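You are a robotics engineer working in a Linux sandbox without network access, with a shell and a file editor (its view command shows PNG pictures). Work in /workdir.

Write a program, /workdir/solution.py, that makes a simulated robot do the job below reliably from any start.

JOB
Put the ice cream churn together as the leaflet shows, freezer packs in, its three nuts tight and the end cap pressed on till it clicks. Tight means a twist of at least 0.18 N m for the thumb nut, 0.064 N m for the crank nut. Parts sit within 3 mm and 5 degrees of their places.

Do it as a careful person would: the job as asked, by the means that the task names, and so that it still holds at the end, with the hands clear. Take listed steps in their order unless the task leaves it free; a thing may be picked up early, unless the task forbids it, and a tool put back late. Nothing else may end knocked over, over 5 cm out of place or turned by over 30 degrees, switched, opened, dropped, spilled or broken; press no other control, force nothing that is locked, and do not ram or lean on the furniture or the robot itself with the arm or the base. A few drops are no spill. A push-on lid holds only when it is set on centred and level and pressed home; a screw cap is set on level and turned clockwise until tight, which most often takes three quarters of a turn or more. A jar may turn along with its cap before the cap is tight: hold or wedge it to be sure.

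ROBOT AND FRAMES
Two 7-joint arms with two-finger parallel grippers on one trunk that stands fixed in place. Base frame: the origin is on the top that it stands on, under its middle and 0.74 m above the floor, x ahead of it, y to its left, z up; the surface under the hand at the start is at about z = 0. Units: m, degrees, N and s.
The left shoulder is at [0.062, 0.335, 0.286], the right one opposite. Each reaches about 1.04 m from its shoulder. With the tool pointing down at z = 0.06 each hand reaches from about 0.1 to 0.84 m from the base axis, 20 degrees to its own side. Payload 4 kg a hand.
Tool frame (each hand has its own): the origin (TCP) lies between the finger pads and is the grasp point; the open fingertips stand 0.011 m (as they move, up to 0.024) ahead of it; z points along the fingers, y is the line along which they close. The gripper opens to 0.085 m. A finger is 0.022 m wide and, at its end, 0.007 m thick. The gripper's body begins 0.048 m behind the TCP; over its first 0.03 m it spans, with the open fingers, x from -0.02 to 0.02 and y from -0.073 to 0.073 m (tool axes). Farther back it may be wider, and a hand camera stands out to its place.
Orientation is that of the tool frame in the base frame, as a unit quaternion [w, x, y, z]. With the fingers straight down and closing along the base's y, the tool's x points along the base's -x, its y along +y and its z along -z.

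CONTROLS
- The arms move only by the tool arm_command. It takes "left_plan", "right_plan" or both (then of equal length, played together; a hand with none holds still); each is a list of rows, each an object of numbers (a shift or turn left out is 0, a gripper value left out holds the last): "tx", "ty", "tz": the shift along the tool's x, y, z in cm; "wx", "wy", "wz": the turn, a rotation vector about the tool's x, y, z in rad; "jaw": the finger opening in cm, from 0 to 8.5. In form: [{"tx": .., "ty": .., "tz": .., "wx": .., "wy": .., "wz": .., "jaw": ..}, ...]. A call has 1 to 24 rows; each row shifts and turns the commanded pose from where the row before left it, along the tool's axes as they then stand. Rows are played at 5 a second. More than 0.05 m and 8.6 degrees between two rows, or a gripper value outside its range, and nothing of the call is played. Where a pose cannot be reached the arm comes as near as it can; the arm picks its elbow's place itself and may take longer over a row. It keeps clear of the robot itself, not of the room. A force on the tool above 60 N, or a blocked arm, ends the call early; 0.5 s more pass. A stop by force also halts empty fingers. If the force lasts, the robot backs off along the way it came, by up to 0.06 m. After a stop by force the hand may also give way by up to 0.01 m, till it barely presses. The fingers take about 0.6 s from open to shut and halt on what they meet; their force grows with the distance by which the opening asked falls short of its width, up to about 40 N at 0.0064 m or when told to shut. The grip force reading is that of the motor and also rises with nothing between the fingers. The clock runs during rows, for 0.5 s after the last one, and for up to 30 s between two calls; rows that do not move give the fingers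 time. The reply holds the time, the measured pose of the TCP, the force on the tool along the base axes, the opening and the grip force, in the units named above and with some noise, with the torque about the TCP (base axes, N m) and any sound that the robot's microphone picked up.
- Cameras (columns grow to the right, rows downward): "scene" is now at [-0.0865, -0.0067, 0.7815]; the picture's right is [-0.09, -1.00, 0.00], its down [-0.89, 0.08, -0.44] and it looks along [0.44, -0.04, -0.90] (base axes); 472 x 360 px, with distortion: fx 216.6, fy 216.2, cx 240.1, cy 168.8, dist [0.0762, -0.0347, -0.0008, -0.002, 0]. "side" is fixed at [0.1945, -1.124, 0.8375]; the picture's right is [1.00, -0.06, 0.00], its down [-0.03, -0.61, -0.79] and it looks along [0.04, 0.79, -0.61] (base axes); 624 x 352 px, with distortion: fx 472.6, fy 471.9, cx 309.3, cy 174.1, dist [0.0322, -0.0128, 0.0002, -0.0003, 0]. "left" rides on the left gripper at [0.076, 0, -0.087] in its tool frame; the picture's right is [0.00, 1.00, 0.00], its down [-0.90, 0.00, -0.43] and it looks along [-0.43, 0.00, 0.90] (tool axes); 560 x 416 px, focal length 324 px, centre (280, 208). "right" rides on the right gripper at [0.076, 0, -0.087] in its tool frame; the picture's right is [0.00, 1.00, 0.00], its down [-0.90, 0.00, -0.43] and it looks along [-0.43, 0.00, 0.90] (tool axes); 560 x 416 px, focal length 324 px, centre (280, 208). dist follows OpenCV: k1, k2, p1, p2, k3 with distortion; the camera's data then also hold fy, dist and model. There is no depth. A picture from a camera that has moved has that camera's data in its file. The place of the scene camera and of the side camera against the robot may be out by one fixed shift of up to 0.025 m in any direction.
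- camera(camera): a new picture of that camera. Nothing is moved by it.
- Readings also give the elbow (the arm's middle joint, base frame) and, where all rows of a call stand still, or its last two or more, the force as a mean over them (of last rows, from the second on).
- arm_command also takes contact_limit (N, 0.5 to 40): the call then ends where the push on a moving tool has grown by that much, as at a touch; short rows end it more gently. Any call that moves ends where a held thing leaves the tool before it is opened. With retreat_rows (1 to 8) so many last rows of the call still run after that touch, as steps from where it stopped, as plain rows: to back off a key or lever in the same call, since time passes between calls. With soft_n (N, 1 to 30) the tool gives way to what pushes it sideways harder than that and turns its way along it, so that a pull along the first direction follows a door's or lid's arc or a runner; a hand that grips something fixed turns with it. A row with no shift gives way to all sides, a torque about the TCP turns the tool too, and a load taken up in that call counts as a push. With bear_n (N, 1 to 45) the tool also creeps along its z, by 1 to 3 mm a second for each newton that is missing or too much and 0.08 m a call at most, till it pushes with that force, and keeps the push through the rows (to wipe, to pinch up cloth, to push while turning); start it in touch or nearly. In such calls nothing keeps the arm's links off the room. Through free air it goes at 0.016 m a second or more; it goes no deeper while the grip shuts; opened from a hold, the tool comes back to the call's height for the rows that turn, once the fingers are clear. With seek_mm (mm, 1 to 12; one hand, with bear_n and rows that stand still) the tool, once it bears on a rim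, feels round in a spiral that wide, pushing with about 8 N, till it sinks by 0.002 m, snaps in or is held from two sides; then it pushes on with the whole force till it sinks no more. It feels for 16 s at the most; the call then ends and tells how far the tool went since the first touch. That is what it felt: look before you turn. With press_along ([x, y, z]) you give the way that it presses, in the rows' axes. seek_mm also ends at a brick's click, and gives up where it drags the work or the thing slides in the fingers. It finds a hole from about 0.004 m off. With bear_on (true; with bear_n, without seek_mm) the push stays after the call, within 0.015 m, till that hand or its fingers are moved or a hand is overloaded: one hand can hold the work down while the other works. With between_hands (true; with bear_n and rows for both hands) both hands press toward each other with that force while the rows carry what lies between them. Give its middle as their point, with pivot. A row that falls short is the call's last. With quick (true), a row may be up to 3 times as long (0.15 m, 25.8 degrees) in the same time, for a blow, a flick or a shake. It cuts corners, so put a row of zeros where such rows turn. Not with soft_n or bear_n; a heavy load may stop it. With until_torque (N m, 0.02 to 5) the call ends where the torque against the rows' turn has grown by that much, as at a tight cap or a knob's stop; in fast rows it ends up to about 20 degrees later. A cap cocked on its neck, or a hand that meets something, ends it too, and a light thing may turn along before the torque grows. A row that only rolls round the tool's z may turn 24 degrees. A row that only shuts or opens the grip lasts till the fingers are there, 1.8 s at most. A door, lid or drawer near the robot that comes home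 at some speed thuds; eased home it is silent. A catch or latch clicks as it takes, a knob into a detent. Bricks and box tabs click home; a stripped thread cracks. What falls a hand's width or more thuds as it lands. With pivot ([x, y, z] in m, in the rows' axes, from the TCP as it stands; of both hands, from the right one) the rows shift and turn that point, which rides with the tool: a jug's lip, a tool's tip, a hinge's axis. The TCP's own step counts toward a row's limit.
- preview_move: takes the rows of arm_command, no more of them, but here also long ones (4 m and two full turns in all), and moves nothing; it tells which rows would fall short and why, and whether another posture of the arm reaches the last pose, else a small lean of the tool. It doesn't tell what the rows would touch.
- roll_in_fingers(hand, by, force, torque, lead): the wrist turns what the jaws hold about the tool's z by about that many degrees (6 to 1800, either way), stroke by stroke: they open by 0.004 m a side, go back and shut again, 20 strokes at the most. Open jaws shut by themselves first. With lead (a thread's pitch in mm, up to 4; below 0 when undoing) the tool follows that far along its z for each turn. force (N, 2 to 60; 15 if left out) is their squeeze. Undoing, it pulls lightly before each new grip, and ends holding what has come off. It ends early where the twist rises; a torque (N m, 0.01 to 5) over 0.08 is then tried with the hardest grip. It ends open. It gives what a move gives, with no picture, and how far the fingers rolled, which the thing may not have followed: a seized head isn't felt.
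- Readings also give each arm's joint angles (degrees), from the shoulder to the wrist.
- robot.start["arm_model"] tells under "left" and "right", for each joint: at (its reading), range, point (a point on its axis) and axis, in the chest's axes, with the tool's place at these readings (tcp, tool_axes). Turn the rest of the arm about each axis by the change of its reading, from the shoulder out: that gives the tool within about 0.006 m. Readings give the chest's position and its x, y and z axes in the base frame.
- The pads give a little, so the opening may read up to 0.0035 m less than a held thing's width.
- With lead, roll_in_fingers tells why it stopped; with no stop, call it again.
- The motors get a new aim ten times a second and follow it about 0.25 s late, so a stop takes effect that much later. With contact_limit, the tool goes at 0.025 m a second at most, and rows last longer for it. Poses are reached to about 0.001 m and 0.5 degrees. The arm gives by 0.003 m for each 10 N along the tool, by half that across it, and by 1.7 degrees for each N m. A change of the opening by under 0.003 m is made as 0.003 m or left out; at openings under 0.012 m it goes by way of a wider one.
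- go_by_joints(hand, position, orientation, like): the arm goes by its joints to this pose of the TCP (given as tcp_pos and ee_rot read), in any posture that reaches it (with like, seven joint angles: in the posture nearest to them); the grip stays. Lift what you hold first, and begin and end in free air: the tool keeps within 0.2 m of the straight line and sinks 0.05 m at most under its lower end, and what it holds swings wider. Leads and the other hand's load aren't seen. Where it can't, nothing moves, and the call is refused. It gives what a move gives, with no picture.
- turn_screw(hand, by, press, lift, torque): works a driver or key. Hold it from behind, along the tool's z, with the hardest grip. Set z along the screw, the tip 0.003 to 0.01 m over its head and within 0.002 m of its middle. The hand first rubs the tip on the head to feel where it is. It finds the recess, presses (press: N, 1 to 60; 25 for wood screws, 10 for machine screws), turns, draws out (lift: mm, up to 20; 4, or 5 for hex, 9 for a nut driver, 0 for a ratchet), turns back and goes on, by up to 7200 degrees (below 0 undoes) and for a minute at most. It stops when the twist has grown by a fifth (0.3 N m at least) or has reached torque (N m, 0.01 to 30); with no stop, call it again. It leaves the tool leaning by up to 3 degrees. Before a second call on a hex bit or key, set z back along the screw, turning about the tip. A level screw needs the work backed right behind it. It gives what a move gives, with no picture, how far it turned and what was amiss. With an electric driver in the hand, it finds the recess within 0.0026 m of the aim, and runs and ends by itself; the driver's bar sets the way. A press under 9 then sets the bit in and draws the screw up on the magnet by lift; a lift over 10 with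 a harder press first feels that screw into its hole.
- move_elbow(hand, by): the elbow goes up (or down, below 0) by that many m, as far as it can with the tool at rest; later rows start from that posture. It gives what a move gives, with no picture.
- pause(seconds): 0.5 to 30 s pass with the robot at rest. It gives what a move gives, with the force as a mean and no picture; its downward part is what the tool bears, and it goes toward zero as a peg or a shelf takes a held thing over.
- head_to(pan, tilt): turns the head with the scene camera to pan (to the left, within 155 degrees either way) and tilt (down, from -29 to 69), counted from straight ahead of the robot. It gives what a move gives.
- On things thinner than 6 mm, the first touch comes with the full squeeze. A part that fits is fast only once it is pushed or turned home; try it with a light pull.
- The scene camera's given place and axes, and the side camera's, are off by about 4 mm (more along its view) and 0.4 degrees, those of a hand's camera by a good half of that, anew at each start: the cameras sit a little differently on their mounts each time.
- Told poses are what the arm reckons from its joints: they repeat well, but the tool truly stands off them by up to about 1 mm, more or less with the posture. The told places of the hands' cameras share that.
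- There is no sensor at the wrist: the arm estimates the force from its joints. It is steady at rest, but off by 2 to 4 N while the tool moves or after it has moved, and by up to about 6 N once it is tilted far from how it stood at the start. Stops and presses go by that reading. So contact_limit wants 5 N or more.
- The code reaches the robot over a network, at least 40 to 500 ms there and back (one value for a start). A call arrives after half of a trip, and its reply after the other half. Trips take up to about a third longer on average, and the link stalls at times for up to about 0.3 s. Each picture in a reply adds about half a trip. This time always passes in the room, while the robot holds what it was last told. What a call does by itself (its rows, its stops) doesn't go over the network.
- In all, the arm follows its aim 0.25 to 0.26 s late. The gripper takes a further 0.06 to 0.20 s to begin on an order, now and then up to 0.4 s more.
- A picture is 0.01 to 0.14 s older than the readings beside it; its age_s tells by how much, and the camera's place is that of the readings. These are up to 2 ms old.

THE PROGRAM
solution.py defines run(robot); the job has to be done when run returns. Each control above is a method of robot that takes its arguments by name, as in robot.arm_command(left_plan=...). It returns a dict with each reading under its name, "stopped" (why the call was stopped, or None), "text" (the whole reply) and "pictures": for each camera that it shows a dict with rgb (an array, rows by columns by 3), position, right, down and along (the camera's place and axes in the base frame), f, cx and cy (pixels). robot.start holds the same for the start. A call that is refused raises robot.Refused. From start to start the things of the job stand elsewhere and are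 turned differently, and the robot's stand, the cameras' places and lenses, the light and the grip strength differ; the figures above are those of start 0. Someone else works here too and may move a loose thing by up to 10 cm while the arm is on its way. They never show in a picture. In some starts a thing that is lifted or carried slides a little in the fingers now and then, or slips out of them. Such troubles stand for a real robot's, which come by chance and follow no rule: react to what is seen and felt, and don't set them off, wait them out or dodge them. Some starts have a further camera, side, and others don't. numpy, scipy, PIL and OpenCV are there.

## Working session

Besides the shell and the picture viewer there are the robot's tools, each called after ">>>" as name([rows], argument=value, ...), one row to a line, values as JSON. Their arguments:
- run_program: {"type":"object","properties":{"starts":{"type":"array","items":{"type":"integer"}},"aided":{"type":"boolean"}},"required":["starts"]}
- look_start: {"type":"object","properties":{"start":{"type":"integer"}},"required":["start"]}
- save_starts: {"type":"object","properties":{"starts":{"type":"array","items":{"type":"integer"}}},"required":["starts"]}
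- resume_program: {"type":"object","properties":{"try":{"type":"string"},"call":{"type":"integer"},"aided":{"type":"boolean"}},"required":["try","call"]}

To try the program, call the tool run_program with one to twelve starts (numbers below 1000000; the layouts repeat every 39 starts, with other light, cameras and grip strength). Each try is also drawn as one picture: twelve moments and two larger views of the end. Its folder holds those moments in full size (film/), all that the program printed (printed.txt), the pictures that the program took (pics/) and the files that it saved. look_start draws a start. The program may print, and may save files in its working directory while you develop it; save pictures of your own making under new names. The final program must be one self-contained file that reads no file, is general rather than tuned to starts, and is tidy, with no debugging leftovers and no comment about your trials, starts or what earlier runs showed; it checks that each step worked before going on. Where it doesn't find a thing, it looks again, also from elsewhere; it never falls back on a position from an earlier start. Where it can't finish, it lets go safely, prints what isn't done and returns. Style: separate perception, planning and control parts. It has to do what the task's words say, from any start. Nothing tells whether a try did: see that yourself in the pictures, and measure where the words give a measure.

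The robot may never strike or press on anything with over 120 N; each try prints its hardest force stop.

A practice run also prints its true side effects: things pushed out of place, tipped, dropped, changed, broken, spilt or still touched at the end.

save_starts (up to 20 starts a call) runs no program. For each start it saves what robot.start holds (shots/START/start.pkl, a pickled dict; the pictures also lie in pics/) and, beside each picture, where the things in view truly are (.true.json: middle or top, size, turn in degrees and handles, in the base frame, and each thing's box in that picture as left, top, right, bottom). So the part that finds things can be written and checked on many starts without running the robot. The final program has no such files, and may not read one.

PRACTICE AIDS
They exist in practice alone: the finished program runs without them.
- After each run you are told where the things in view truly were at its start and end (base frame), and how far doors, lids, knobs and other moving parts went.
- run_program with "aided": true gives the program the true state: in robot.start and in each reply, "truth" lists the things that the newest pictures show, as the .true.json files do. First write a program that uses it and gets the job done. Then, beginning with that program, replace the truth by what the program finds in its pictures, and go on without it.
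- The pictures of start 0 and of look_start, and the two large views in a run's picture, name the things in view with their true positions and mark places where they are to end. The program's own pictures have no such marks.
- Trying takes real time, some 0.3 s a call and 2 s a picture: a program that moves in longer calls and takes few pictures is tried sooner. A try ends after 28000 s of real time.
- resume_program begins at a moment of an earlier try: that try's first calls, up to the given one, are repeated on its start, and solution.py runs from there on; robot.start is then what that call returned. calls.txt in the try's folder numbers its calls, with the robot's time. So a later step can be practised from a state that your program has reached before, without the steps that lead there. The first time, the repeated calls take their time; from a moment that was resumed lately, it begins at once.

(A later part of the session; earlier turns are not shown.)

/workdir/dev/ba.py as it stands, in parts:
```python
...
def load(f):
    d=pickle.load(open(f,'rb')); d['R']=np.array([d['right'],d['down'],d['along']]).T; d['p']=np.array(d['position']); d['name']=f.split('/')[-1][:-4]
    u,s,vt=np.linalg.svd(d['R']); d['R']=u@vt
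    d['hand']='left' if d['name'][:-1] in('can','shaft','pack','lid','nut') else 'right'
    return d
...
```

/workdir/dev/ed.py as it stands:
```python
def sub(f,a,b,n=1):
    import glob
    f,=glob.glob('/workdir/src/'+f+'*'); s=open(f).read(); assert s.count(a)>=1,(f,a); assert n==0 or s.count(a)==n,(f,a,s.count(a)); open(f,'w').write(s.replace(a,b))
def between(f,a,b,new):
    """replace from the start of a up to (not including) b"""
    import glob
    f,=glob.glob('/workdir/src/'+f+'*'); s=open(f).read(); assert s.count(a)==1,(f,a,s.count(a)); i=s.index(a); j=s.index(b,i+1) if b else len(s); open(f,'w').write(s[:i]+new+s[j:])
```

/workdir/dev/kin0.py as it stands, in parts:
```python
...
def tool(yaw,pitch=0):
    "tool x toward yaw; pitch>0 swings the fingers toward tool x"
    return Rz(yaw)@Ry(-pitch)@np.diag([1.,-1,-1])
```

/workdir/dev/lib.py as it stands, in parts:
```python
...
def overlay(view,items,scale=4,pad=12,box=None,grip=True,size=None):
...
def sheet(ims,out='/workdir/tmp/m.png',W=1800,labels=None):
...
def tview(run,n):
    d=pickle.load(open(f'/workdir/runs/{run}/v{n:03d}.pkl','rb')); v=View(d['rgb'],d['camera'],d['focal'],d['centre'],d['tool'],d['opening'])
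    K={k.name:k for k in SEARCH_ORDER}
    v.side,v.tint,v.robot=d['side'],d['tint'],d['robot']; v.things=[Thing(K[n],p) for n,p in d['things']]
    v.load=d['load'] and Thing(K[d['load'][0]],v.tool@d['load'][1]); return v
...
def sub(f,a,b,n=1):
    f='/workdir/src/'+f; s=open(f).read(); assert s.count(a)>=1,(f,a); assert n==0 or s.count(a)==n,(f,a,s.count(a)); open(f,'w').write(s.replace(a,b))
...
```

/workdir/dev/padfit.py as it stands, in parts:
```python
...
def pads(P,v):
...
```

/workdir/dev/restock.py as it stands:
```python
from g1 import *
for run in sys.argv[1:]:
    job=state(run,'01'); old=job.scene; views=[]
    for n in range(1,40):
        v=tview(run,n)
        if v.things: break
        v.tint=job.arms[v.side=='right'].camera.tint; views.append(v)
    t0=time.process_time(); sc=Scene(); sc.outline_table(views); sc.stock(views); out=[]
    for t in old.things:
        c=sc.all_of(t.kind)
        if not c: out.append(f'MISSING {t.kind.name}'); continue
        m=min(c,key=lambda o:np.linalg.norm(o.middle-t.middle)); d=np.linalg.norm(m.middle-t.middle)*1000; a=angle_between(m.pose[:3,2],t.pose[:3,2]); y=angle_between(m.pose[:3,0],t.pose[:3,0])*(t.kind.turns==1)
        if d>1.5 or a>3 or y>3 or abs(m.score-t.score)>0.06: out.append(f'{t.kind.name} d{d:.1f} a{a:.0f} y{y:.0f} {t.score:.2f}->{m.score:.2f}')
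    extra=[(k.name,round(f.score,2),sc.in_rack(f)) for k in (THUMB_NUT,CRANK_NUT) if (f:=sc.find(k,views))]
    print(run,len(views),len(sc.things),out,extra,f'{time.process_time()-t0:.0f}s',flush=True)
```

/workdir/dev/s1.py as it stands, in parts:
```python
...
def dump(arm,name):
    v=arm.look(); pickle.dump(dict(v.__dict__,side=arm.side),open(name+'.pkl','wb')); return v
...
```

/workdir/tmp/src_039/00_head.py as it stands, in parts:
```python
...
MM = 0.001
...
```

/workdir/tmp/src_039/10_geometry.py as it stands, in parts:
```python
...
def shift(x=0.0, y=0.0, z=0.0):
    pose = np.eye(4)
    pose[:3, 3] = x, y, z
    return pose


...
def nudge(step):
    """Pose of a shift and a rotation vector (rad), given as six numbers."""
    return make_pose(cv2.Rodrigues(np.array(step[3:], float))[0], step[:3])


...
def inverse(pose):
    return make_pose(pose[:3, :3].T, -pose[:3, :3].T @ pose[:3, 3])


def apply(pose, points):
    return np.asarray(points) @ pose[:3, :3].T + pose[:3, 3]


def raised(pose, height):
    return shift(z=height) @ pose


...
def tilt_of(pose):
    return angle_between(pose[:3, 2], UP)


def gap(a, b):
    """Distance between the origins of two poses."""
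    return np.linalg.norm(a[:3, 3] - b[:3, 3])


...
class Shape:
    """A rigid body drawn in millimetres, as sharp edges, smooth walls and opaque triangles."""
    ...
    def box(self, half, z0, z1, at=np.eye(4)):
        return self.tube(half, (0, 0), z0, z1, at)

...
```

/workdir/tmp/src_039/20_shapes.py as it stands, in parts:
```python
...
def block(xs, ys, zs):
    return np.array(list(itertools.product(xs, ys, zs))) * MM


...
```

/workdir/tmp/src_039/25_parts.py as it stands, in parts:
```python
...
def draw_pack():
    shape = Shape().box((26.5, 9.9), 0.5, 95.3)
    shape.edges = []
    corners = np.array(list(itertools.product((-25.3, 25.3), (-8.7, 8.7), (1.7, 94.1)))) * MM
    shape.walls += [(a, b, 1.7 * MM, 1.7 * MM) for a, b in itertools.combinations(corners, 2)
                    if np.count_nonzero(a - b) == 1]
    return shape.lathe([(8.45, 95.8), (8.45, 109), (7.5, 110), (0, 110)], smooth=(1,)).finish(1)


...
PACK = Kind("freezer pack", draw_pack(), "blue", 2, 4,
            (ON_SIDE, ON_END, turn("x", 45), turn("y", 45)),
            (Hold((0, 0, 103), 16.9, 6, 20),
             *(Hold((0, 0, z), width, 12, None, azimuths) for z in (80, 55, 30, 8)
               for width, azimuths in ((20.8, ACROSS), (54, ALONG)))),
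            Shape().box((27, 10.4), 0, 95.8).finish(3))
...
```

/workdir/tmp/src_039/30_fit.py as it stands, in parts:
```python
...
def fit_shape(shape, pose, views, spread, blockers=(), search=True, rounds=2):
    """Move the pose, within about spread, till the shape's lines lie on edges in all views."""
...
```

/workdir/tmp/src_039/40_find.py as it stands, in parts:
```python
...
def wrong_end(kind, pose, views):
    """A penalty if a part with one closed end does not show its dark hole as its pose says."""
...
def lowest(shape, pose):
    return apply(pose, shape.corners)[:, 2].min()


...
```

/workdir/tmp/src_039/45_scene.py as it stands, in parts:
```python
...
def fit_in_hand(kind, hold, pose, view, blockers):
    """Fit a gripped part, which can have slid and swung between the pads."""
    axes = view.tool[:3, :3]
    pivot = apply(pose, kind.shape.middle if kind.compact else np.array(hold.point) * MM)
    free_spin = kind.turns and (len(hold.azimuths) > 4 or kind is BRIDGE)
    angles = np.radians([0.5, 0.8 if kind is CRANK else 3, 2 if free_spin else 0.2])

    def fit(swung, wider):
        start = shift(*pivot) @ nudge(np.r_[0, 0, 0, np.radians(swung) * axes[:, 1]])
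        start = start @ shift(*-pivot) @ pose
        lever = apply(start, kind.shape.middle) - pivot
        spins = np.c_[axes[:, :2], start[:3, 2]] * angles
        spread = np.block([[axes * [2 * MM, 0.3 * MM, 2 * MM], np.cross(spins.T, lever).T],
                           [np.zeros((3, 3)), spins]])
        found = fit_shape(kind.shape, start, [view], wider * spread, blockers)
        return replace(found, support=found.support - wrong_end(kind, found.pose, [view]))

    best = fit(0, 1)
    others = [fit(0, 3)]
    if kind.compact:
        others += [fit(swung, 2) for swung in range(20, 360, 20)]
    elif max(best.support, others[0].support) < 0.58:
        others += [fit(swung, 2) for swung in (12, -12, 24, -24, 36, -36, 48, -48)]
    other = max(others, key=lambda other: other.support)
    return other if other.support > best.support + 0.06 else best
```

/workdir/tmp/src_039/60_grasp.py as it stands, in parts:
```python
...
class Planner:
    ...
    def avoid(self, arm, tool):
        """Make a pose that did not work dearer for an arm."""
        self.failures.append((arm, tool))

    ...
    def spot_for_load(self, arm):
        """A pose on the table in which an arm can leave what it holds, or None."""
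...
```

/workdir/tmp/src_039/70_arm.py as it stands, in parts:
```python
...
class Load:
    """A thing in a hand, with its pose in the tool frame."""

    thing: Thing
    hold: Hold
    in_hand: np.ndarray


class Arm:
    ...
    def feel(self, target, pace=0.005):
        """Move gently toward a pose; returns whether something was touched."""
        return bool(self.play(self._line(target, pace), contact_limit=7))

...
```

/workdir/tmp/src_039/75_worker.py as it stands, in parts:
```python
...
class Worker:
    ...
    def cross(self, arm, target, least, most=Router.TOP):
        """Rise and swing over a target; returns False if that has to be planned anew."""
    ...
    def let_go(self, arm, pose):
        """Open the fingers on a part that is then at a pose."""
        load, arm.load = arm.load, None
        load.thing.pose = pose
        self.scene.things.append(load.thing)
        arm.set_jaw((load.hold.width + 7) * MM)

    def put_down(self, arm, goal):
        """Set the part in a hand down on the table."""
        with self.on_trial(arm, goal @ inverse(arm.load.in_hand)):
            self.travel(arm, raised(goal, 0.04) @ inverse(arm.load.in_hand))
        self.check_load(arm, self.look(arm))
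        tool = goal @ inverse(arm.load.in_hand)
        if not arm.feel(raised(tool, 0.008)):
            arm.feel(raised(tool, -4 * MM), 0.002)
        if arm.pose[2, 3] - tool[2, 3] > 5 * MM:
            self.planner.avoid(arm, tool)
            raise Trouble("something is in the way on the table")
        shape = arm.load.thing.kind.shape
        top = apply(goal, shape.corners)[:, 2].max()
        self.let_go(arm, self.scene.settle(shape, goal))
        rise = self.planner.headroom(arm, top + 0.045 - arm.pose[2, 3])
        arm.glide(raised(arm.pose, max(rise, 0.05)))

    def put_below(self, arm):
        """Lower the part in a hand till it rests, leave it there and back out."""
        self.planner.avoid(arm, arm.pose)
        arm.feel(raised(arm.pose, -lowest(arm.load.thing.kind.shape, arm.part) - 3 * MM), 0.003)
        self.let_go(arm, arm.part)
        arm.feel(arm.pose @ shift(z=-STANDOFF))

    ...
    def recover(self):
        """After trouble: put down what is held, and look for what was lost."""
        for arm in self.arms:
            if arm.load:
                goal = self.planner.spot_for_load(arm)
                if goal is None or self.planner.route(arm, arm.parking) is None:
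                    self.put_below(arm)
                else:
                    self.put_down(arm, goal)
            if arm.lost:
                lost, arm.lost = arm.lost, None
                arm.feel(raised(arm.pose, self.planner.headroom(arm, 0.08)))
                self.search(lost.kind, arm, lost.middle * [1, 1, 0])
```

View /workdir/tmp/m.png

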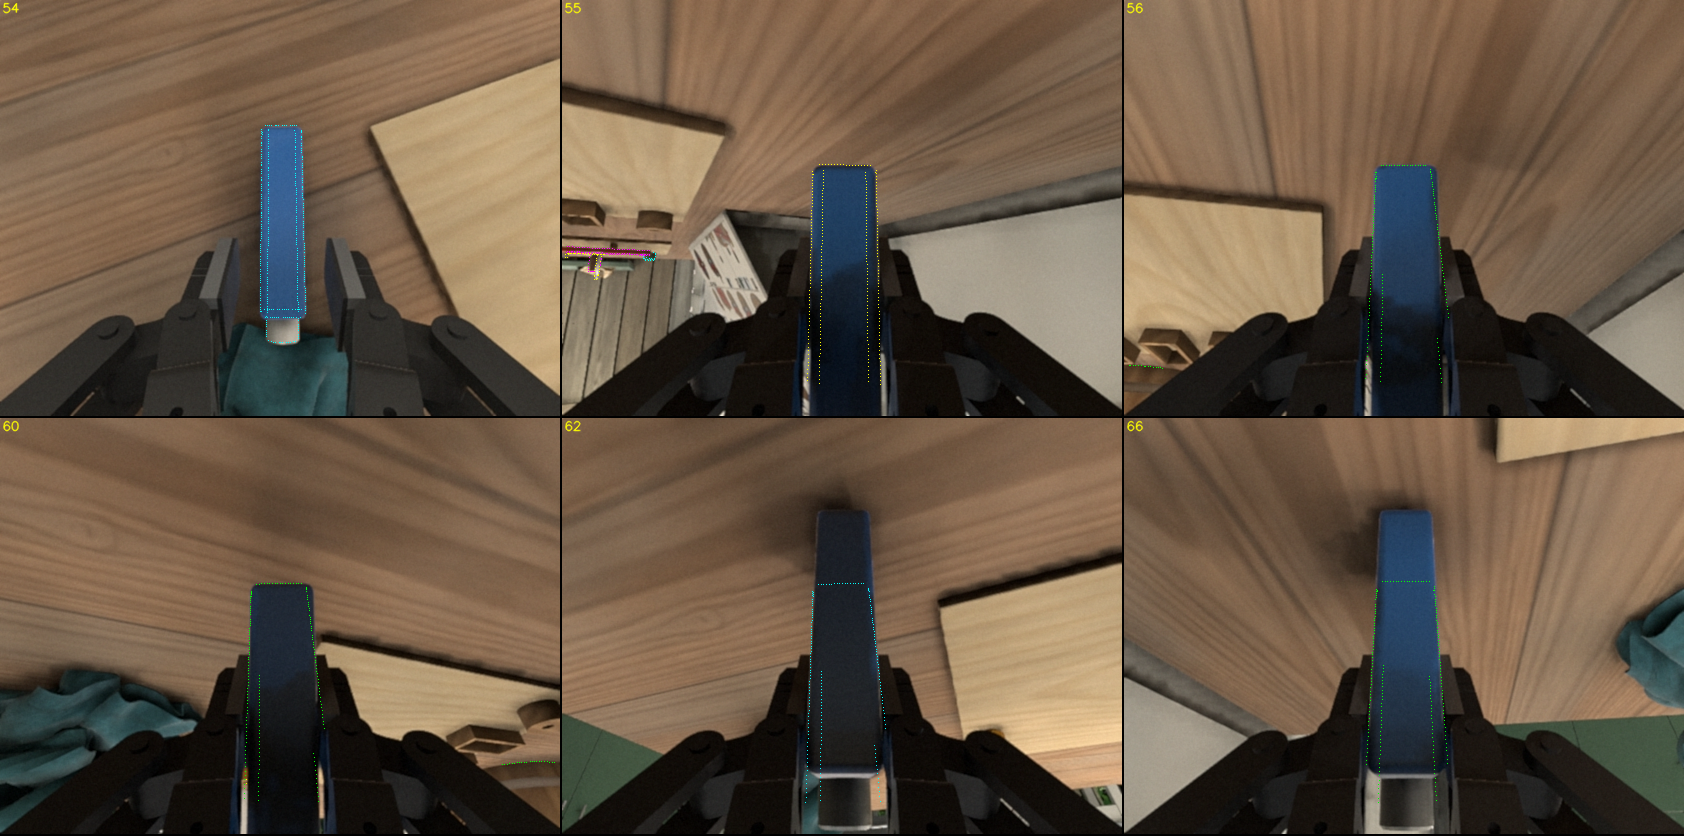

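View /workdir/runs/039_start321/film.png

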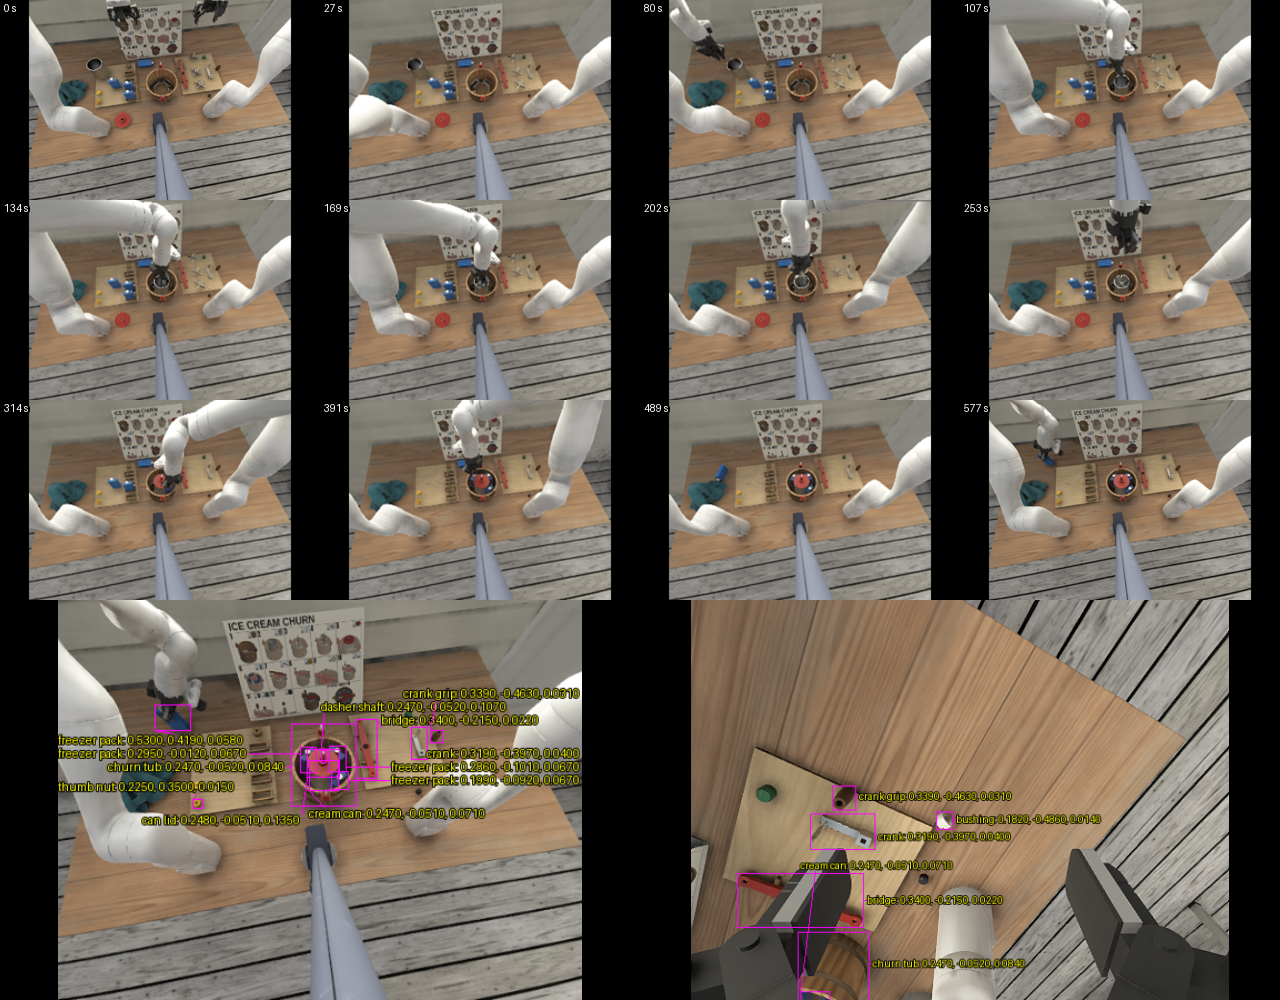

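```bash
cd /workdir; cat src/30_fit.py
```

```text
# ======================================================================================
# Perception: fitting shapes to the edges in pictures
# ======================================================================================

class View:
    """A picture with the pose of its camera (x right, y down, z along the view)."""

    def __init__(self, rgb, camera, focal, centre, tool=None, opening=0.0):
        self.rgb, self.camera, self.focal, self.centre = rgb, camera, focal, np.array(centre)
        self.tool, self.opening = tool, opening
        self.tint, self.robot = None, []

    @property
    def eye(self):
        return self.camera[:3, 3]

    def local(self, points):
        return (points - self.eye) @ self.camera[:3, :3]

    def project(self, points):
        """Pixels of points; the middle of the first pixel is at (0, 0)."""
        local = self.local(points)
        return local[..., :2] / np.maximum(local[..., 2:], 0.01) * self.focal + self.centre

    def ray(self, pixel):
        return unit(self.camera[:3, :3] @ np.r_[(pixel - self.centre) / self.focal, 1])

    def at_height(self, pixel, height):
        ray = self.ray(pixel)
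        return self.eye + ray * (height - self.eye[2]) / min(ray[2], -0.05)

    def frames(self, pixels, margin=0):
        size = np.array(self.rgb.shape[1::-1])
        return ((pixels >= margin) & (pixels <= size - 1 - margin)).all(-1)

    def hidden(self, points, bodies, slack=1.5 * MM):
        """Which points lie behind one of the bodies, given as (shape, pose)."""
        covered = np.zeros(len(points), bool)
        for shape, pose in bodies:
            eye = apply(inverse(pose), self.eye)
            rays = apply(inverse(pose), points) - eye
            reach = np.linalg.norm(rays, axis=1)
            along = np.clip(rays @ (shape.middle - eye) / reach ** 2, 0, 1)
            miss = np.linalg.norm(eye + along[:, None] * rays - shape.middle, axis=1)
            near = np.flatnonzero((miss < shape.radius) & ~covered)
            if not len(near):
                continue
            a, b, c = (shape.triangles - eye).transpose(1, 0, 2)
            planes = np.stack([np.cross(b, c), np.cross(c, a), np.cross(a, b)])
            volume = (planes[0] * a).sum(1)
            front = volume < -1e-13
            planes = (planes[:, front] / volume[front, None]).astype(np.float32)
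            u, v, w = planes @ rays[near].T.astype(np.float32)
            beyond = (reach[near] / (reach[near] - slack)).astype(np.float32)
            covered[near] = ((np.minimum(np.minimum(u, v), w) >= 0) & (u + v + w > beyond)).any(0)
        return covered


class Contours:
    """The lines of a shape that show in a view, and the edge strength found across them."""

    STEP = 0.5
    PLAIN = 0.12

    def __init__(self, shape, pose, view, blockers, reach, most=500):
        points, tangents = shape.contours(apply(inverse(pose), view.eye))
        points, tangents = apply(pose, points), tangents @ pose[:3, :3].T
        pixels = view.project(points)
        length = np.linalg.norm(view.project(points + shape.spacing * tangents) - pixels, axis=1)
        share = np.minimum(length / 2.5, 1) * view.frames(pixels, 3)
        share *= min(1, 2 * most / max(share.sum(), 1))
        keep = np.flatnonzero(np.diff(np.floor(np.cumsum(share)), prepend=0) > 0)
        keep = keep[~view.hidden(points[keep], [(shape, pose), *blockers])]
        points, tangents, self.pixels = points[keep], tangents[keep], pixels[keep]
        along = unit(view.project(points + 1e-4 * tangents) - self.pixels)
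        self.normals = along[:, ::-1] * [-1, 1]
        self.points, self.view = points, view
        local = view.local(points)
        slope = np.c_[self.normals, -(self.normals * local[:, :2]).sum(1) / local[:, 2]]
        slope = (slope * view.focal / local[:, 2:]) @ view.camera[:3, :3].T
        lever = points - apply(pose, shape.middle)
        self.jacobian = np.c_[slope, np.cross(lever, slope)]
        self.strength = self._strength(view.rgb, along, reach)

    def _strength(self, rgb, along, reach):
        """Contrast of edges parallel to each line, at half-pixel steps across it."""
        offsets = np.arange(-reach - 1, reach + 1.1, self.STEP)
        if not len(along):
            return np.zeros((0, len(offsets) - 4), np.float32)
        line = self.pixels[:, None] + offsets[:, None] * self.normals[:, None]
        grid = np.concatenate([line + k * along[:, None] for k in (-1.2, 0, 1.2)])
        colours = cv2.remap(rgb, grid.astype(np.float32), None, cv2.INTER_CUBIC,
                            borderMode=cv2.BORDER_REPLICATE).astype(np.float32)
        before, on, after = colours.reshape(3, len(along), -1, 3)
        mean = (before + on + after) / 3
        mix = np.float32([[0.33, 0.9, 0.5], [0.34, -0.9, 0.5], [0.33, 0, -1]])
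        across = (((mean[:, 3:-1] - mean[:, 1:-3]) @ mix) ** 2).sum(-1)
        lengthwise = ((((after - before)[:, 2:-2] / 2.4) @ mix) ** 2).sum(-1)
        level = mean.mean((1, 2))[:, None] + 25
        return np.sqrt(np.maximum(across - 2 * lengthwise, 0)) / level * 4


def softened(strength):
    return strength / (strength + Contours.PLAIN)


def search_step(strength, jacobian, spread, random):
    """A cross-entropy search for the step within spread that lays the lines on the most edges."""
    count, width = strength.shape
    rows = np.arange(count)[:, None] * width
    value = softened(strength)
    value -= 0.5 * value.mean(1, keepdims=True)
    scaled = (jacobian @ spread / Contours.STEP).astype(np.float32)
    mean, root = np.zeros(spread.shape[1]), np.eye(spread.shape[1])
    for _ in range(5):
        blur = np.sqrt(((scaled @ root) ** 2).sum(1).mean()) / 4
        table = cv2.GaussianBlur(value, (0, 1), max(blur, 0.5), borderType=cv2.BORDER_CONSTANT)
        table[:, [0, -1]] = 0
        steps = mean + random.standard_normal((200, len(mean))) @ root.T
        steps[0] = mean
        columns = np.clip(scaled @ steps.T.astype(np.float32) + width / 2, 0, width - 1)
        scores = table.ravel()[rows + columns.astype(int)].mean(0) - 0.002 * (steps ** 2).sum(1)
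        best = steps[np.argsort(-scores)[:20]]
        mean = best[:8].mean(0)
        root = np.linalg.cholesky((best - mean).T @ (best - mean) / 20 + 0.1 * root @ root.T)
    return mean


def nearest_edges(strength, expected, tolerance):
    """Offset in pixels and weight of the best edge near the expected offset on each line."""
    count, width = strength.shape
    offsets = (np.arange(1, width - 1) - (width - 1) / 2) * Contours.STEP
    left, middle, right = strength[:, :-2], strength[:, 1:-1], strength[:, 2:]
    peaks = (middle >= left) & (middle > right)
    weights = softened(middle) ** 2 * peaks
    weights = weights * np.exp(-0.5 * ((offsets - expected[:, None]) / tolerance) ** 2)
    best = np.arange(count), weights.argmax(1)
    curve = np.minimum(left[best] - 2 * middle[best] + right[best], -1e-6)
    fine = np.clip((left[best] - right[best]) / (2 * curve), -0.5, 0.5)
    return offsets[best[1]] + fine * Contours.STEP, weights[best]


def freedom(slide, lift, lean, spin, axis=UP):
    """How far a fit may move a pose: across and along an axis, and in degrees off and about it."""
    basis = swing(UP, axis)[:3, :3]
    spread = np.zeros((6, 6))
    spread[:3, :3] = basis * [slide, slide, lift]
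    spread[3:, 3:] = basis * np.radians([lean, lean, spin])
    return spread


@dataclass
class Fit:
    pose: np.ndarray
    support: float
    count: int


def clearest(fits):
    """The best supported of some fits, leaving out those that show too little of their shape."""
    return max(fits, key=lambda fit: fit.support * (fit.count > 50))


def fit_shape(shape, pose, views, spread, blockers=(), search=True, rounds=2):
    """Move the pose, within about spread, till the shape's lines lie on edges in all views."""
    random = np.random.default_rng(1)
    start, total = pose, np.zeros(6)
    pivot = shift(*apply(pose, shape.middle))
    support, count = 0.0, 0
    for stage in range(-search, rounds):
        nearest = max(min(np.linalg.norm(pivot[:3, 3] - view.eye) for view in views), 0.05)
        travel = np.abs(spread[:3]).max() + 0.6 * np.abs(spread[3:]).max() * shape.radius
        wide = int(np.clip(2.5 * travel * views[0].focal / nearest, 4, 24))
        lines = [Contours(shape, pose, view, [*blockers, *gripper_bodies(view)],
                          wide if stage < 0 else 4, 250 if stage < 0 else 500) for view in views]
        strength = np.concatenate([line.strength for line in lines])
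        jacobian = np.concatenate([line.jacobian for line in lines])
        count = len(strength)
        if count < 12:
            return Fit(start, 0.0, count)
        if stage < 0:
            total = search_step(strength, jacobian, spread, random)
        else:
            scaled, step = jacobian @ spread, np.zeros(6)
            for tolerance in (1.3, 1.0, 0.7, 0.7):
                offsets, weights = nearest_edges(strength, scaled @ step, tolerance)
                weighted = scaled.T * weights * min(1, 60 / count)
                step = np.linalg.solve(weighted @ scaled + np.eye(6), weighted @ offsets - total)
            total = total + step
            support = float(np.sqrt(weights).mean())
        pose = pivot @ nudge(spread @ total) @ inverse(pivot) @ start
    return Fit(pose, support, count)
```

```bash
cd /workdir; grep -h -B3 "askew" runs/0[23]*/log.txt | cut -c1-150 | grep -v "^  close\|preview" | head -60; grep -l askew runs/0[23]*/log.txt
```

```text
  plan right [504.6 136.3 7.0] pitch 0 hold 0 cost 0.855 final 0.3s
  grip 336 w 25.2 [-0.2 0.6 -0.8][0.1 -0.2 0.2]
  TROUBLE 339 v65 the thumb nut sits askew in the hand
--
  plan right [611.0 -452.3 7.1] pitch 0 hold 0 cost 0.818 final 0.3s
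  grip 1100 w 17.8 [-0.4 0.3 -0.0][0.3 0.0 -0.0]
  TROUBLE 1103 v233 the end cap sits askew in the hand
--
  TROUBLE 269 v54 the left arm refused a move: it found no way there; nothing moved
  TROUBLE 277 v55 the freezer pack sits askew in the hand
runs/030_start136/log.txt
runs/038_start260/log.txt
runs/039_start321/log.txt
```

```bash
cd /workdir/dev; export OMP_NUM_THREADS=1 OPENBLAS_NUM_THREADS=1; cat > t2.py <<'E'
from g1 import *
def hyps(run,n,swings=(12,-12,24,-24,36,-36,48,-48)):
    d=pickle.load(open(f'/workdir/runs/{run}/v{n:03d}.pkl','rb')); view=tview(run,n); kind=view.load.kind; pose=view.load.pose
    hold=min((h for h in kind.holds if h.point==d['load'][2]),key=lambda h:abs(h.width-view.opening*1000))
    axes = view.tool[:3, :3]; pivot = apply(pose, np.array(hold.point) * MM); angles=np.radians([0.5,3,0.2]); out=[]
    for swung,wider in [(0,1),(0,3)]+[(s,2) for s in swings]:
        start = shift(*pivot) @ nudge(np.r_[0, 0, 0, np.radians(swung) * axes[:, 1]]) @ shift(*-pivot) @ pose
        lever = apply(start, kind.shape.middle) - pivot
        spins = np.c_[axes[:, :2], start[:3, 2]] * angles
        spread = np.block([[axes * [2 * MM, 0.3 * MM, 2 * MM], np.cross(spins.T, lever).T],[np.zeros((3, 3)), spins]])
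        f = fit_shape(kind.shape, start, [view], wider * spread, [])
        out.append((swung,f))
    return view,out
if __name__=='__main__':
  ims=[];lab=[]
  for n in (55,62):
    view,out=hyps('039_start321',n)
    for s,f in out:
        ims.append(overlay(view,[(PACK.shape,f.pose)],scale=1.3,box=np.array([215,70,345,416]))); lab.append(f'{s} {f.support:.2f} {f.count} {tilt_of(f.pose):.0f}')
  sheet(ims,labels=lab)
E
python t2.py
```

```text
(no output)
```

View /workdir/tmp/m.png

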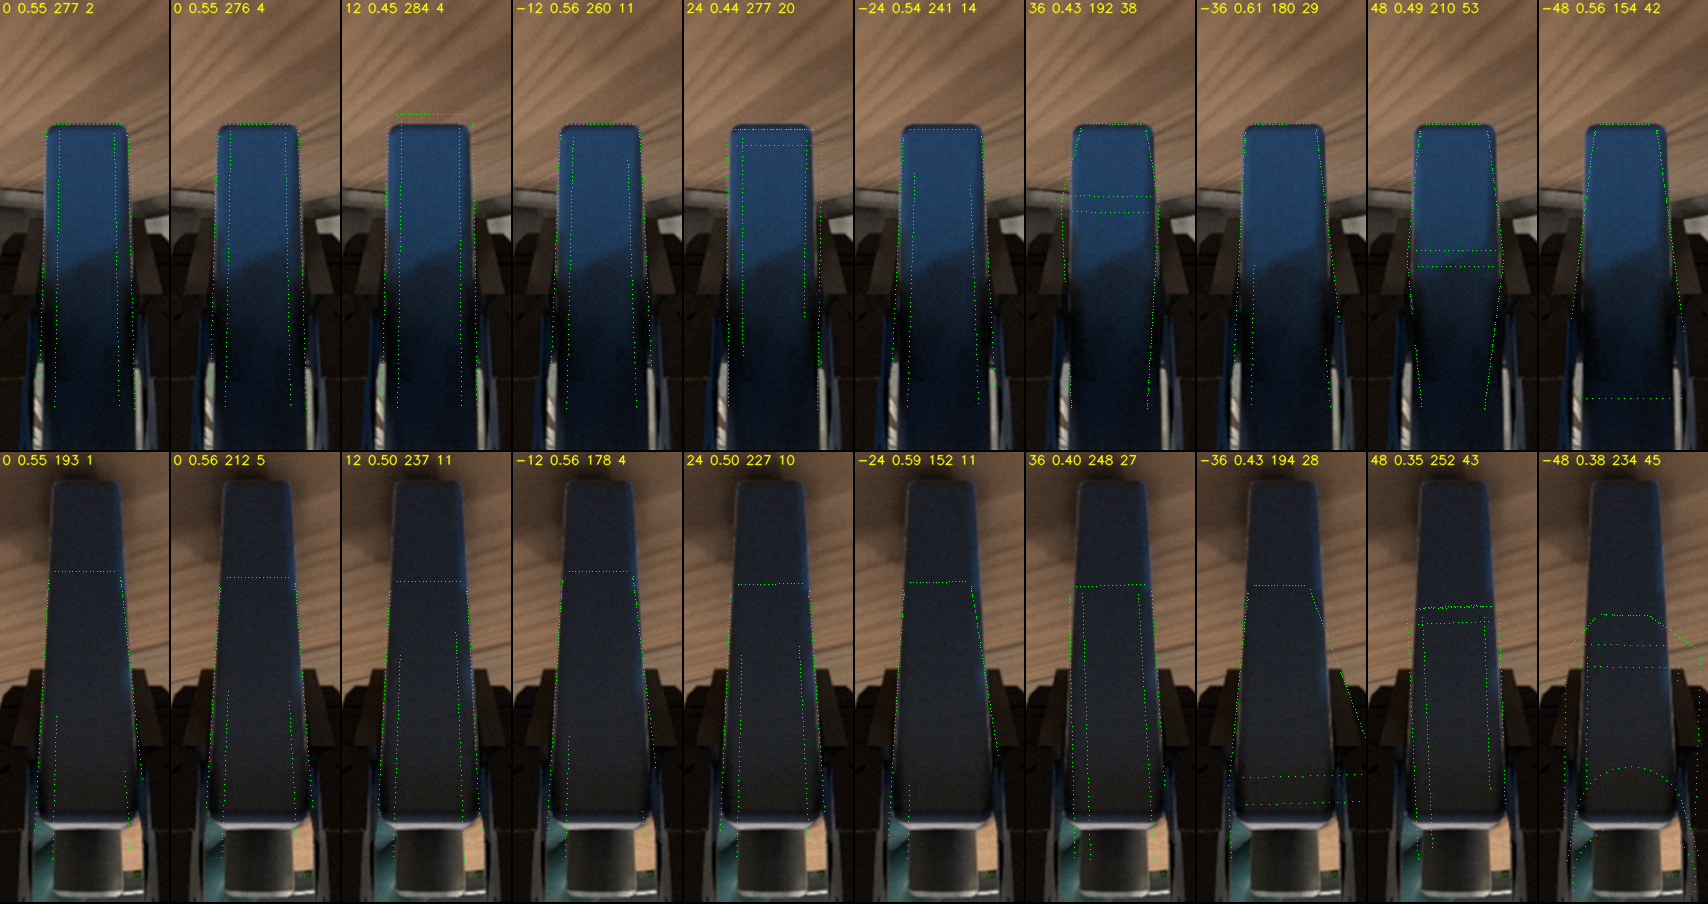

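```bash
cd /workdir/dev; export OMP_NUM_THREADS=1 OPENBLAS_NUM_THREADS=1; cat > t3.py <<'E'
from g1 import *
out={}
for r in sorted(glob.glob('/workdir/runs/03[01279]_*')):
    run=r.split('/')[-1]
    for f in sorted(glob.glob(r+'/v???.pkl'))[25:90]:
        d=pickle.load(open(f,'rb'))
        if not d['load'] or d['load'][0]!='freezer pack': continue
        n=int(f[-7:-4]); view=tview(run,n); pose=view.load.pose
        hs=[h for h in PACK.holds if h.point==d['load'][2]]
        if not hs: continue
        hold=min(hs,key=lambda h:abs(h.width-view.opening*1000))
        if hold is PACK.holds[0] and run[:3] not in ('037','039'): continue
        near=[t.body for t in view.things if gap(t.pose,view.tool)<0.3]
        fit=fit_in_hand(PACK,hold,pose,view,near)
        out[run,n]=(PACK.holds.index(hold),fit.support,fit.count,pose,fit.pose)
pickle.dump(out,open(sys.argv[1],'wb'))
E
python t3.py ../tmp/pa.pkl &
sleep 5
python - <<'E'
from ed import *
sub('25','''((-25.3, 25.3), (-8.7, 8.7), (1.7, 94.1))''','''((-24.9, 24.9), (-8.3, 8.3), (2.1, 93.7))''')
sub('25','''(a, b, 1.7 * MM, 1.7 * MM)''','''(a, b, 2.1 * MM, 2.1 * MM)''')
sub('70','''    """A thing in a hand, with its pose in the tool frame."""

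    thing: Thing
    hold: Hold
    in_hand: np.ndarray
''','''    """A thing in a hand, with its pose in the tool frame and the vain tries to set it down."""

    thing: Thing
    hold: Hold
    in_hand: np.ndarray
    balks: int = 0
''')
sub('75','''        """Set the part in a hand down on the table."""
''','''        """Set the part in a hand down on the table."""
        arm.load.balks += 1
''')
sub('75','''        """Lower the part in a hand till it rests, leave it there and back out."""
        self.planner.avoid(arm, arm.pose)
        arm.feel(raised(arm.pose, -lowest(arm.load.thing.kind.shape, arm.part) - 3 * MM), 0.003)
        self.let_go(arm, arm.part)
''','''        """Lower the part in a hand till it rests and back out; it may tip, so it counts as lost."""
        self.planner.avoid(arm, arm.pose)
        arm.feel(raised(arm.pose, -lowest(arm.load.thing.kind.shape, arm.part) - 3 * MM), 0.003)
        self.let_go(arm, arm.part)
        arm.lost = self.scene.things.pop()
''')
sub('75','''                goal = self.planner.spot_for_load(arm)
''','''                goal = self.planner.spot_for_load(arm) if arm.load.balks < 3 else None
''')
E
python t3.py ../tmp/pb.pkl; wait
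python - <<'E'
from lib import *
A=pickle.load(open('../tmp/pa.pkl','rb'));B=pickle.load(open('../tmp/pb.pkl','rb'))
d0=[]
for k in A:
    a,b=A[k],B[k]
    if a[0]==0: d0.append((a[1],b[1],gap(a[4],b[4])*1000,tilt_of(inverse(a[4])@b[4])))
    else: print(k,a[0],f'{a[1]:.2f}->{b[1]:.2f}',a[2],b[2],'tilt %.1f %.1f'%(tilt_of(inverse(a[3])@a[4]),tilt_of(inverse(a[3])@b[4])),'gap %.1f %.1f'%(gap(a[3],a[4])*1e3,gap(a[3],b[4])*1e3))
d0=np.array(d0); print(len(d0),d0.mean(0),d0.min(0),d0.max(0),np.percentile(d0,95,axis=0))
E
```

```text
('030_start122', 49) 4 0.63->0.65 370 334 tilt 0.0 0.1 gap 0.7 0.5
('030_start126', 56) 4 0.86->0.86 225 225 tilt 0.1 0.1 gap 0.7 0.4
('030_start127', 45) 3 0.61->0.73 289 203 tilt 0.3 0.1 gap 1.1 0.8
('030_start130', 41) 3 0.67->0.78 315 264 tilt 0.2 0.1 gap 0.7 0.7
('030_start139', 50) 4 0.68->0.67 318 319 tilt 3.0 2.9 gap 5.7 5.3
('030_start139', 53) 6 0.61->0.61 379 352 tilt 5.1 5.1 gap 1.4 1.5
('031_start186', 43) 4 0.74->0.70 326 306 tilt 0.3 0.2 gap 0.8 0.5
('031_start186', 46) 4 0.69->0.71 376 343 tilt 0.1 0.1 gap 0.5 0.4
('031_start194', 43) 3 0.65->0.84 256 177 tilt 0.1 0.1 gap 1.4 1.1
('032_start199', 43) 4 0.67->0.67 372 370 tilt 0.1 0.0 gap 0.4 0.2
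('032_start199', 46) 4 0.64->0.66 339 330 tilt 0.1 0.1 gap 0.5 0.2
('032_start221', 49) 3 0.57->0.83 330 181 tilt 1.2 0.9 gap 0.9 0.3
('032_start221', 51) 7 0.78->0.79 257 253 tilt 0.1 0.2 gap 0.5 0.3
('032_start231', 38) 3 0.76->0.78 298 290 tilt 0.6 0.2 gap 1.0 0.9
('032_start231', 40) 5 0.74->0.77 304 262 tilt 0.2 0.1 gap 0.0 0.4
('032_start231', 45) 4 0.71->0.69 324 297 tilt 0.1 0.2 gap 0.8 0.7
('032_start231', 48) 4 0.69->0.70 372 331 tilt 0.0 0.1 gap 1.0 0.5
('037_start277', 42) 4 0.65->0.66 328 329 tilt 0.3 0.2 gap 0.6 0.5
('037_start277', 50) 4 0.61->0.63 381 341 tilt 0.1 0.1 gap 0.4 0.6
('037_start282', 41) 4 0.69->0.72 381 341 tilt 0.1 0.1 gap 0.7 0.6
('037_start290', 53) 4 0.60->0.64 347 335 tilt 0.3 0.3 gap 3.2 2.9
('037_start301', 44) 4 0.71->0.73 322 322 tilt 0.2 0.1 gap 0.9 0.8
('037_start301', 47) 4 0.69->0.68 378 336 tilt 0.3 0.3 gap 1.2 0.7
('037_start303', 42) 4 0.69->0.71 328 296 tilt 1.5 1.6 gap 1.8 1.6
('037_start303', 45) 4 0.67->0.68 373 332 tilt 0.1 0.1 gap 1.0 0.4
('037_start311', 44) 3 0.60->0.76 247 168 tilt 0.3 0.3 gap 1.5 1.3
('037_start311', 60) 4 0.68->0.69 376 333 tilt 0.3 0.4 gap 1.8 1.4
('039_start316', 46) 4 0.73->0.72 376 375 tilt 3.5 3.6 gap 11.0 10.7
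('039_start316', 48) 4 0.63->0.68 344 335 tilt 0.0 0.1 gap 0.1 0.5
('039_start317', 45) 2 0.67->0.66 384 375 tilt 0.1 0.2 gap 0.9 0.7
('039_start317', 47) 4 0.62->0.64 370 334 tilt 0.1 0.2 gap 0.8 0.5
('039_start321', 55) 5 0.61->0.75 180 143 tilt 29.3 2.7 gap 15.3 1.5
('039_start321', 56) 5 0.58->0.67 193 140 tilt 2.2 3.5 gap 1.0 1.9
('039_start321', 57) 5 0.59->0.67 190 140 tilt 0.1 0.7 gap 0.2 0.9
('039_start321', 58) 5 0.61->0.66 189 141 tilt 0.5 0.2 gap 0.3 0.1
('039_start321', 59) 5 0.58->0.67 187 141 tilt 0.0 0.3 gap 0.2 0.6
('039_start321', 60) 5 0.61->0.66 200 138 tilt 2.8 0.9 gap 0.9 1.1
('039_start321', 61) 5 0.60->0.68 189 137 tilt 2.0 1.2 gap 0.9 0.9
('039_start321', 62) 5 0.55->0.69 193 141 tilt 1.3 2.5 gap 1.4 3.3
('039_start321', 63) 5 0.57->0.70 199 138 tilt 3.1 3.9 gap 1.6 2.9
('039_start321', 64) 5 0.57->0.73 206 142 tilt 1.0 4.5 gap 0.6 2.2
('039_start321', 65) 5 0.54->0.71 215 139 tilt 2.1 2.8 gap 1.4 2.3
('039_start321', 66) 5 0.56->0.73 217 138 tilt 1.3 1.1 gap 0.8 1.3
('039_start322', 49) 3 0.63->0.73 311 260 tilt 0.1 0.1 gap 0.8 1.2
('039_start323', 42) 4 0.88->0.88 186 188 tilt 0.2 0.2 gap 1.3 1.0
100 [0.7435 0.7223 0.4673 0.0734] [0.627  0.5967 0.2119 0.0038] [0.8135 0.8096 1.4013 0.5019] [0.8011 0.7908 0.7084 0.1611]
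```

```bash
cd /workdir/dev; export OMP_NUM_THREADS=1 OPENBLAS_NUM_THREADS=1
python - <<'E'
from ed import *
sub('25','''((-24.9, 24.9), (-8.3, 8.3), (2.1, 93.7))''','''((-25.3, 25.3), (-8.7, 8.7), (1.7, 94.1))''')
sub('25','''(a, b, 2.1 * MM, 2.1 * MM)''','''(a, b, 1.7 * MM, 1.7 * MM)''')
sub('25','''Shape().box((26.5, 9.9), 0.5, 95.3)''','''Shape().box((26.85, 10.25), 0.15, 95.65)''')
E
cat > t4.py <<'E'
from lib import *
A=pickle.load(open('../tmp/pa.pkl','rb'));B=pickle.load(open('../tmp/pb.pkl','rb'))
d0=[];d1=[]
for k in A:
    a,b=A[k],B[k]
    row=(a[1],b[1],gap(a[4],b[4])*1000,tilt_of(inverse(a[4])@b[4]))
    if k[0]=='039_start321' and k[1]>=55: print(k,a[0],f'{a[1]:.2f}->{b[1]:.2f}',a[2],b[2],'tilt %.1f %.1f'%(tilt_of(inverse(a[3])@a[4]),tilt_of(inverse(a[3])@b[4])))
    else: (d1 if a[0] else d0).append(row)
for d in (d0,d1):
    d=np.array(d); print(len(d),d.mean(0),d.min(0),d.max(0),np.percentile(d,95,axis=0))
E
python t3.py ../tmp/pb.pkl & python restock.py 039_start316 039_start321 039_start323 037_start301 039_start317; wait; python t4.py; cat mk2.sh
```

```text
039_start316 12 22 [] [] 25s
039_start321 12 22 [] [] 24s
039_start323 12 22 ['freezer pack d2.6 a1 y0 0.81->0.81'] [] 28s
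037_start301 12 22 [] [] 24s
039_start317 12 22 [] [] 26s
('039_start321', 55) 5 0.61->0.75 180 145 tilt 29.3 2.9
('039_start321', 56) 5 0.58->0.75 193 105 tilt 2.2 3.3
('039_start321', 57) 5 0.59->0.73 190 103 tilt 0.1 0.3
('039_start321', 58) 5 0.61->0.74 189 101 tilt 0.5 0.5
('039_start321', 59) 5 0.58->0.76 187 102 tilt 0.0 0.3
('039_start321', 60) 5 0.61->0.79 200 108 tilt 2.8 3.0
('039_start321', 61) 5 0.60->0.78 189 108 tilt 2.0 0.7
('039_start321', 62) 5 0.55->0.68 193 100 tilt 1.3 2.4
('039_start321', 63) 5 0.57->0.69 199 96 tilt 3.1 0.2
('039_start321', 64) 5 0.57->0.70 206 84 tilt 1.0 7.7
('039_start321', 65) 5 0.54->0.67 215 99 tilt 2.1 8.2
('039_start321', 66) 5 0.56->0.66 217 77 tilt 1.3 3.0
100 [0.7435 0.7066 0.3864 0.1359] [0.627  0.5665 0.0073 0.0024] [0.8135 0.7977 0.944  0.5152] [0.8011 0.7804 0.7034 0.2808]
33 [0.6804 0.6955 0.1666 0.0511] [0.5745 0.606  0.     0.    ] [0.8756 0.8756 0.5681 0.3549] [0.81   0.8448 0.5271 0.1967]
#!/bin/bash
# mock on all layouts in two processes
cd /workdir/dev; export OMP_NUM_THREADS=1 OPENBLAS_NUM_THREADS=1
python mock.py "$@" $(seq 0 2 38) > ../tmp/ma.txt 2>&1 &
python mock.py "$@" $(seq 1 2 35) > ../tmp/mb.txt 2>&1; wait
sort -n -s -k1,1 ../tmp/ma.txt ../tmp/mb.txt | cut -c1-260
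```

```bash
cd /workdir; grep -B6 -A8 "missed its grip" runs/039_start316/log.txt runs/039_start319/log.txt | cut -c18-220
```

```text
/log.txt-    refit v55 bridge [0.2 -0.5 0.0][-0.0 0.0 0.3] sup 0.84 370
/log.txt-  measure v55 bridge [0.1 -0.6 0.4][-0.3 0.2 0.3] sup 0.849 369
/log.txt-== step 12 thumb nut call 304 t 613 real 829 rss 214
/log.txt-  plan right [213.3 336.6 15.0] pitch 0 hold 0 cost 1.4 final 0.3s
/log.txt-  update v56 thumb nut True [0.6 -0.0 -0.0][0.0 -0.0 0.0] tilt 5.99e-05 score 0.892
/log.txt-  plan right [213.9 336.6 15.0] pitch 0 hold 0 cost 0.351 final 0.2s
/log.txt:  TROUBLE 317 v56 the right hand missed its grip
/log.txt-  close right w 40
/log.txt-  update v57 thumb nut True [20.8 -57.4 0.0][0.0 -0.0 18.0] tilt 0.000112 score 0.9
/log.txt-== step 12 thumb nut call 318 t 643 real 854 rss 215
/log.txt-  plan right [234.7 279.2 15.0] pitch 0 hold 0 cost 0.418 final 0.2s
/log.txt-  update v58 thumb nut True [-0.0 0.2 0.0][-0.0 0.0 -0.0] tilt 4.2e-05 score 0.89
/log.txt-  plan right [234.6 279.4 15.0] pitch 0 hold 0 cost 0.263 final 0.2s
/log.txt-  close right w 26
/log.txt-  grip 324 w 26 [0.1 -0.0 0.5][0.2 0.2 -0.2]

/log.txt-    refit v56 bridge [0.2 -0.9 0.0][0.0 -0.0 0.1] sup 0.846 402
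/log.txt-  measure v56 thumb nut [0.6 -0.2 -0.6][-0.1 0.2 0.0] sup 0.823 106
/log.txt-== step 13 thumb nut call 302 t 746 real 1203 rss 248
/log.txt-  plan left [225.3 500.5 15.0] pitch -10 hold 0 cost 3.11 to [330.0 480.0 8.0] tilt 0 0.8s
/log.txt-  update v57 thumb nut True [-0.4 0.0 0.0][0.0 -0.0 -0.0] tilt 0.000125 score 0.898
/log.txt-  plan left [224.9 500.5 15.0] pitch -10 hold 0 cost 2.17 to [330.0 480.0 8.0] tilt 0 0.8s
/log.txt:  TROUBLE 311 v57 the left hand missed its grip
/log.txt-  close left w 39.9
/log.txt-  update v58 thumb nut True [29.2 -69.6 -0.0][-0.0 -0.0 64.6] tilt 0.000155 score 0.911
/log.txt-== step 13 thumb nut call 312 t 767 real 1222 rss 248
/log.txt-  plan left [254.0 431.0 15.0] pitch -20 hold 0 cost 2.93 to [330.0 460.0 8.0] tilt 0 0.9s
/log.txt-  update v59 thumb nut True [-0.1 0.2 0.0][-0.0 -0.0 -0.0] tilt 0.000207 score 0.903
/log.txt-  plan left [253.9 431.2 15.0] pitch -20 hold 0 cost 2.81 to [330.0 460.0 8.0] tilt 0 0.8s
/log.txt-  close left w 25.2
/log.txt-  grip 318 w 25.2 [0.1 0.3 0.8][0.0 -0.1 0.0]
```

```bash
cd /workdir/dev; export OMP_NUM_THREADS=1 OPENBLAS_NUM_THREADS=1
python - <<'E'
from ed import *
sub('25','''Shape().box((26.85, 10.25), 0.15, 95.65)''','''Shape().box((26.5, 9.9), 0.5, 95.3)''')
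sub('45','''    """Fit a gripped part, which can have slid and swung between the pads."""
''','''    """Fit a gripped part, which can have slid and swung between the pads; a long one seldom far."""
''')
sub('45','''        return replace(found, support=found.support - wrong_end(kind, found.pose, [view]))
''','''        against = wrong_end(kind, found.pose, [view]) if kind.compact else abs(swung) / 400
        return replace(found, support=found.support - against)
''')
E
python t3.py ../tmp/pb.pkl; python t4.py; cd ..; python - <<'E'
import glob,re
for r in sorted(glob.glob('runs/0[23]*')):
    try: L=open(r+'/log.txt').read().split('\n')
    except: continue
    for l in L:
        if l.startswith('== step'): st=l.split(' call')[0][8:]
        if l.startswith('  inhand'):
            m=re.findall(r'\[(.*?)\]',l); a=[float(x) for x in m[1].split()]; p=[float(x) for x in m[0].split()]; s=float(l.split('sup')[1].split()[0])
            if max(map(abs,a[:2]))>6 or s<0.5: print(r[5:],st,l)
E
```

```text
('039_start321', 55) 5 0.61->0.55 180 277 tilt 29.3 1.9
('039_start321', 56) 5 0.58->0.58 193 193 tilt 2.2 2.2
('039_start321', 57) 5 0.59->0.59 190 190 tilt 0.1 0.1
('039_start321', 58) 5 0.61->0.61 189 189 tilt 0.5 0.5
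('039_start321', 59) 5 0.58->0.58 187 187 tilt 0.0 0.0
('039_start321', 60) 5 0.61->0.61 200 200 tilt 2.8 2.8
('039_start321', 61) 5 0.60->0.60 189 189 tilt 2.0 2.0
('039_start321', 62) 5 0.55->0.55 193 193 tilt 1.3 1.3
('039_start321', 63) 5 0.57->0.57 199 199 tilt 3.1 3.1
('039_start321', 64) 5 0.57->0.57 206 206 tilt 1.0 1.0
('039_start321', 65) 5 0.54->0.54 215 215 tilt 2.1 2.1
('039_start321', 66) 5 0.56->0.56 217 217 tilt 1.3 1.3
100 [0.7435 0.7435 0.     0.    ] [0.627 0.627 0.    0.   ] [0.8135 0.8135 0.     0.    ] [0.8011 0.8011 0.     0.    ]
33 [0.6804 0.6804 0.     0.    ] [0.5745 0.5745 0.     0.    ] [0.8756 0.8756 0.     0.    ] [0.81 0.81 0.   0.  ]
027_start121 11 bridge   inhand v49 [0.1 0.0 -0.8][-0.0 7.6 -0.3] sup 0.684 325
030_start117 11 bridge   inhand v46 [0.0 0.0 -0.5][0.0 7.8 0.2] sup 0.649 339
030_start136 11 bridge   inhand v46 [0.1 -0.0 -0.3][0.1 -8.2 0.0] sup 0.732 309
031_start181 10 freezer pack   inhand v42 [-0.5 -0.3 0.5][-0.3 0.1 0.5] sup 0.428 187
037_start290 11 bridge   inhand v60 [-0.4 0.0 -0.8][0.0 8.3 3.3] sup 0.713 336
038_start237 9 freezer pack   inhand v177 [0.3 0.0 -1.4][-0.1 -6.8 -1.5] sup 0.797 288
039_start315 11 bridge   inhand v48 [0.3 0.0 0.3][0.1 -14.9 0.5] sup 0.717 350
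```

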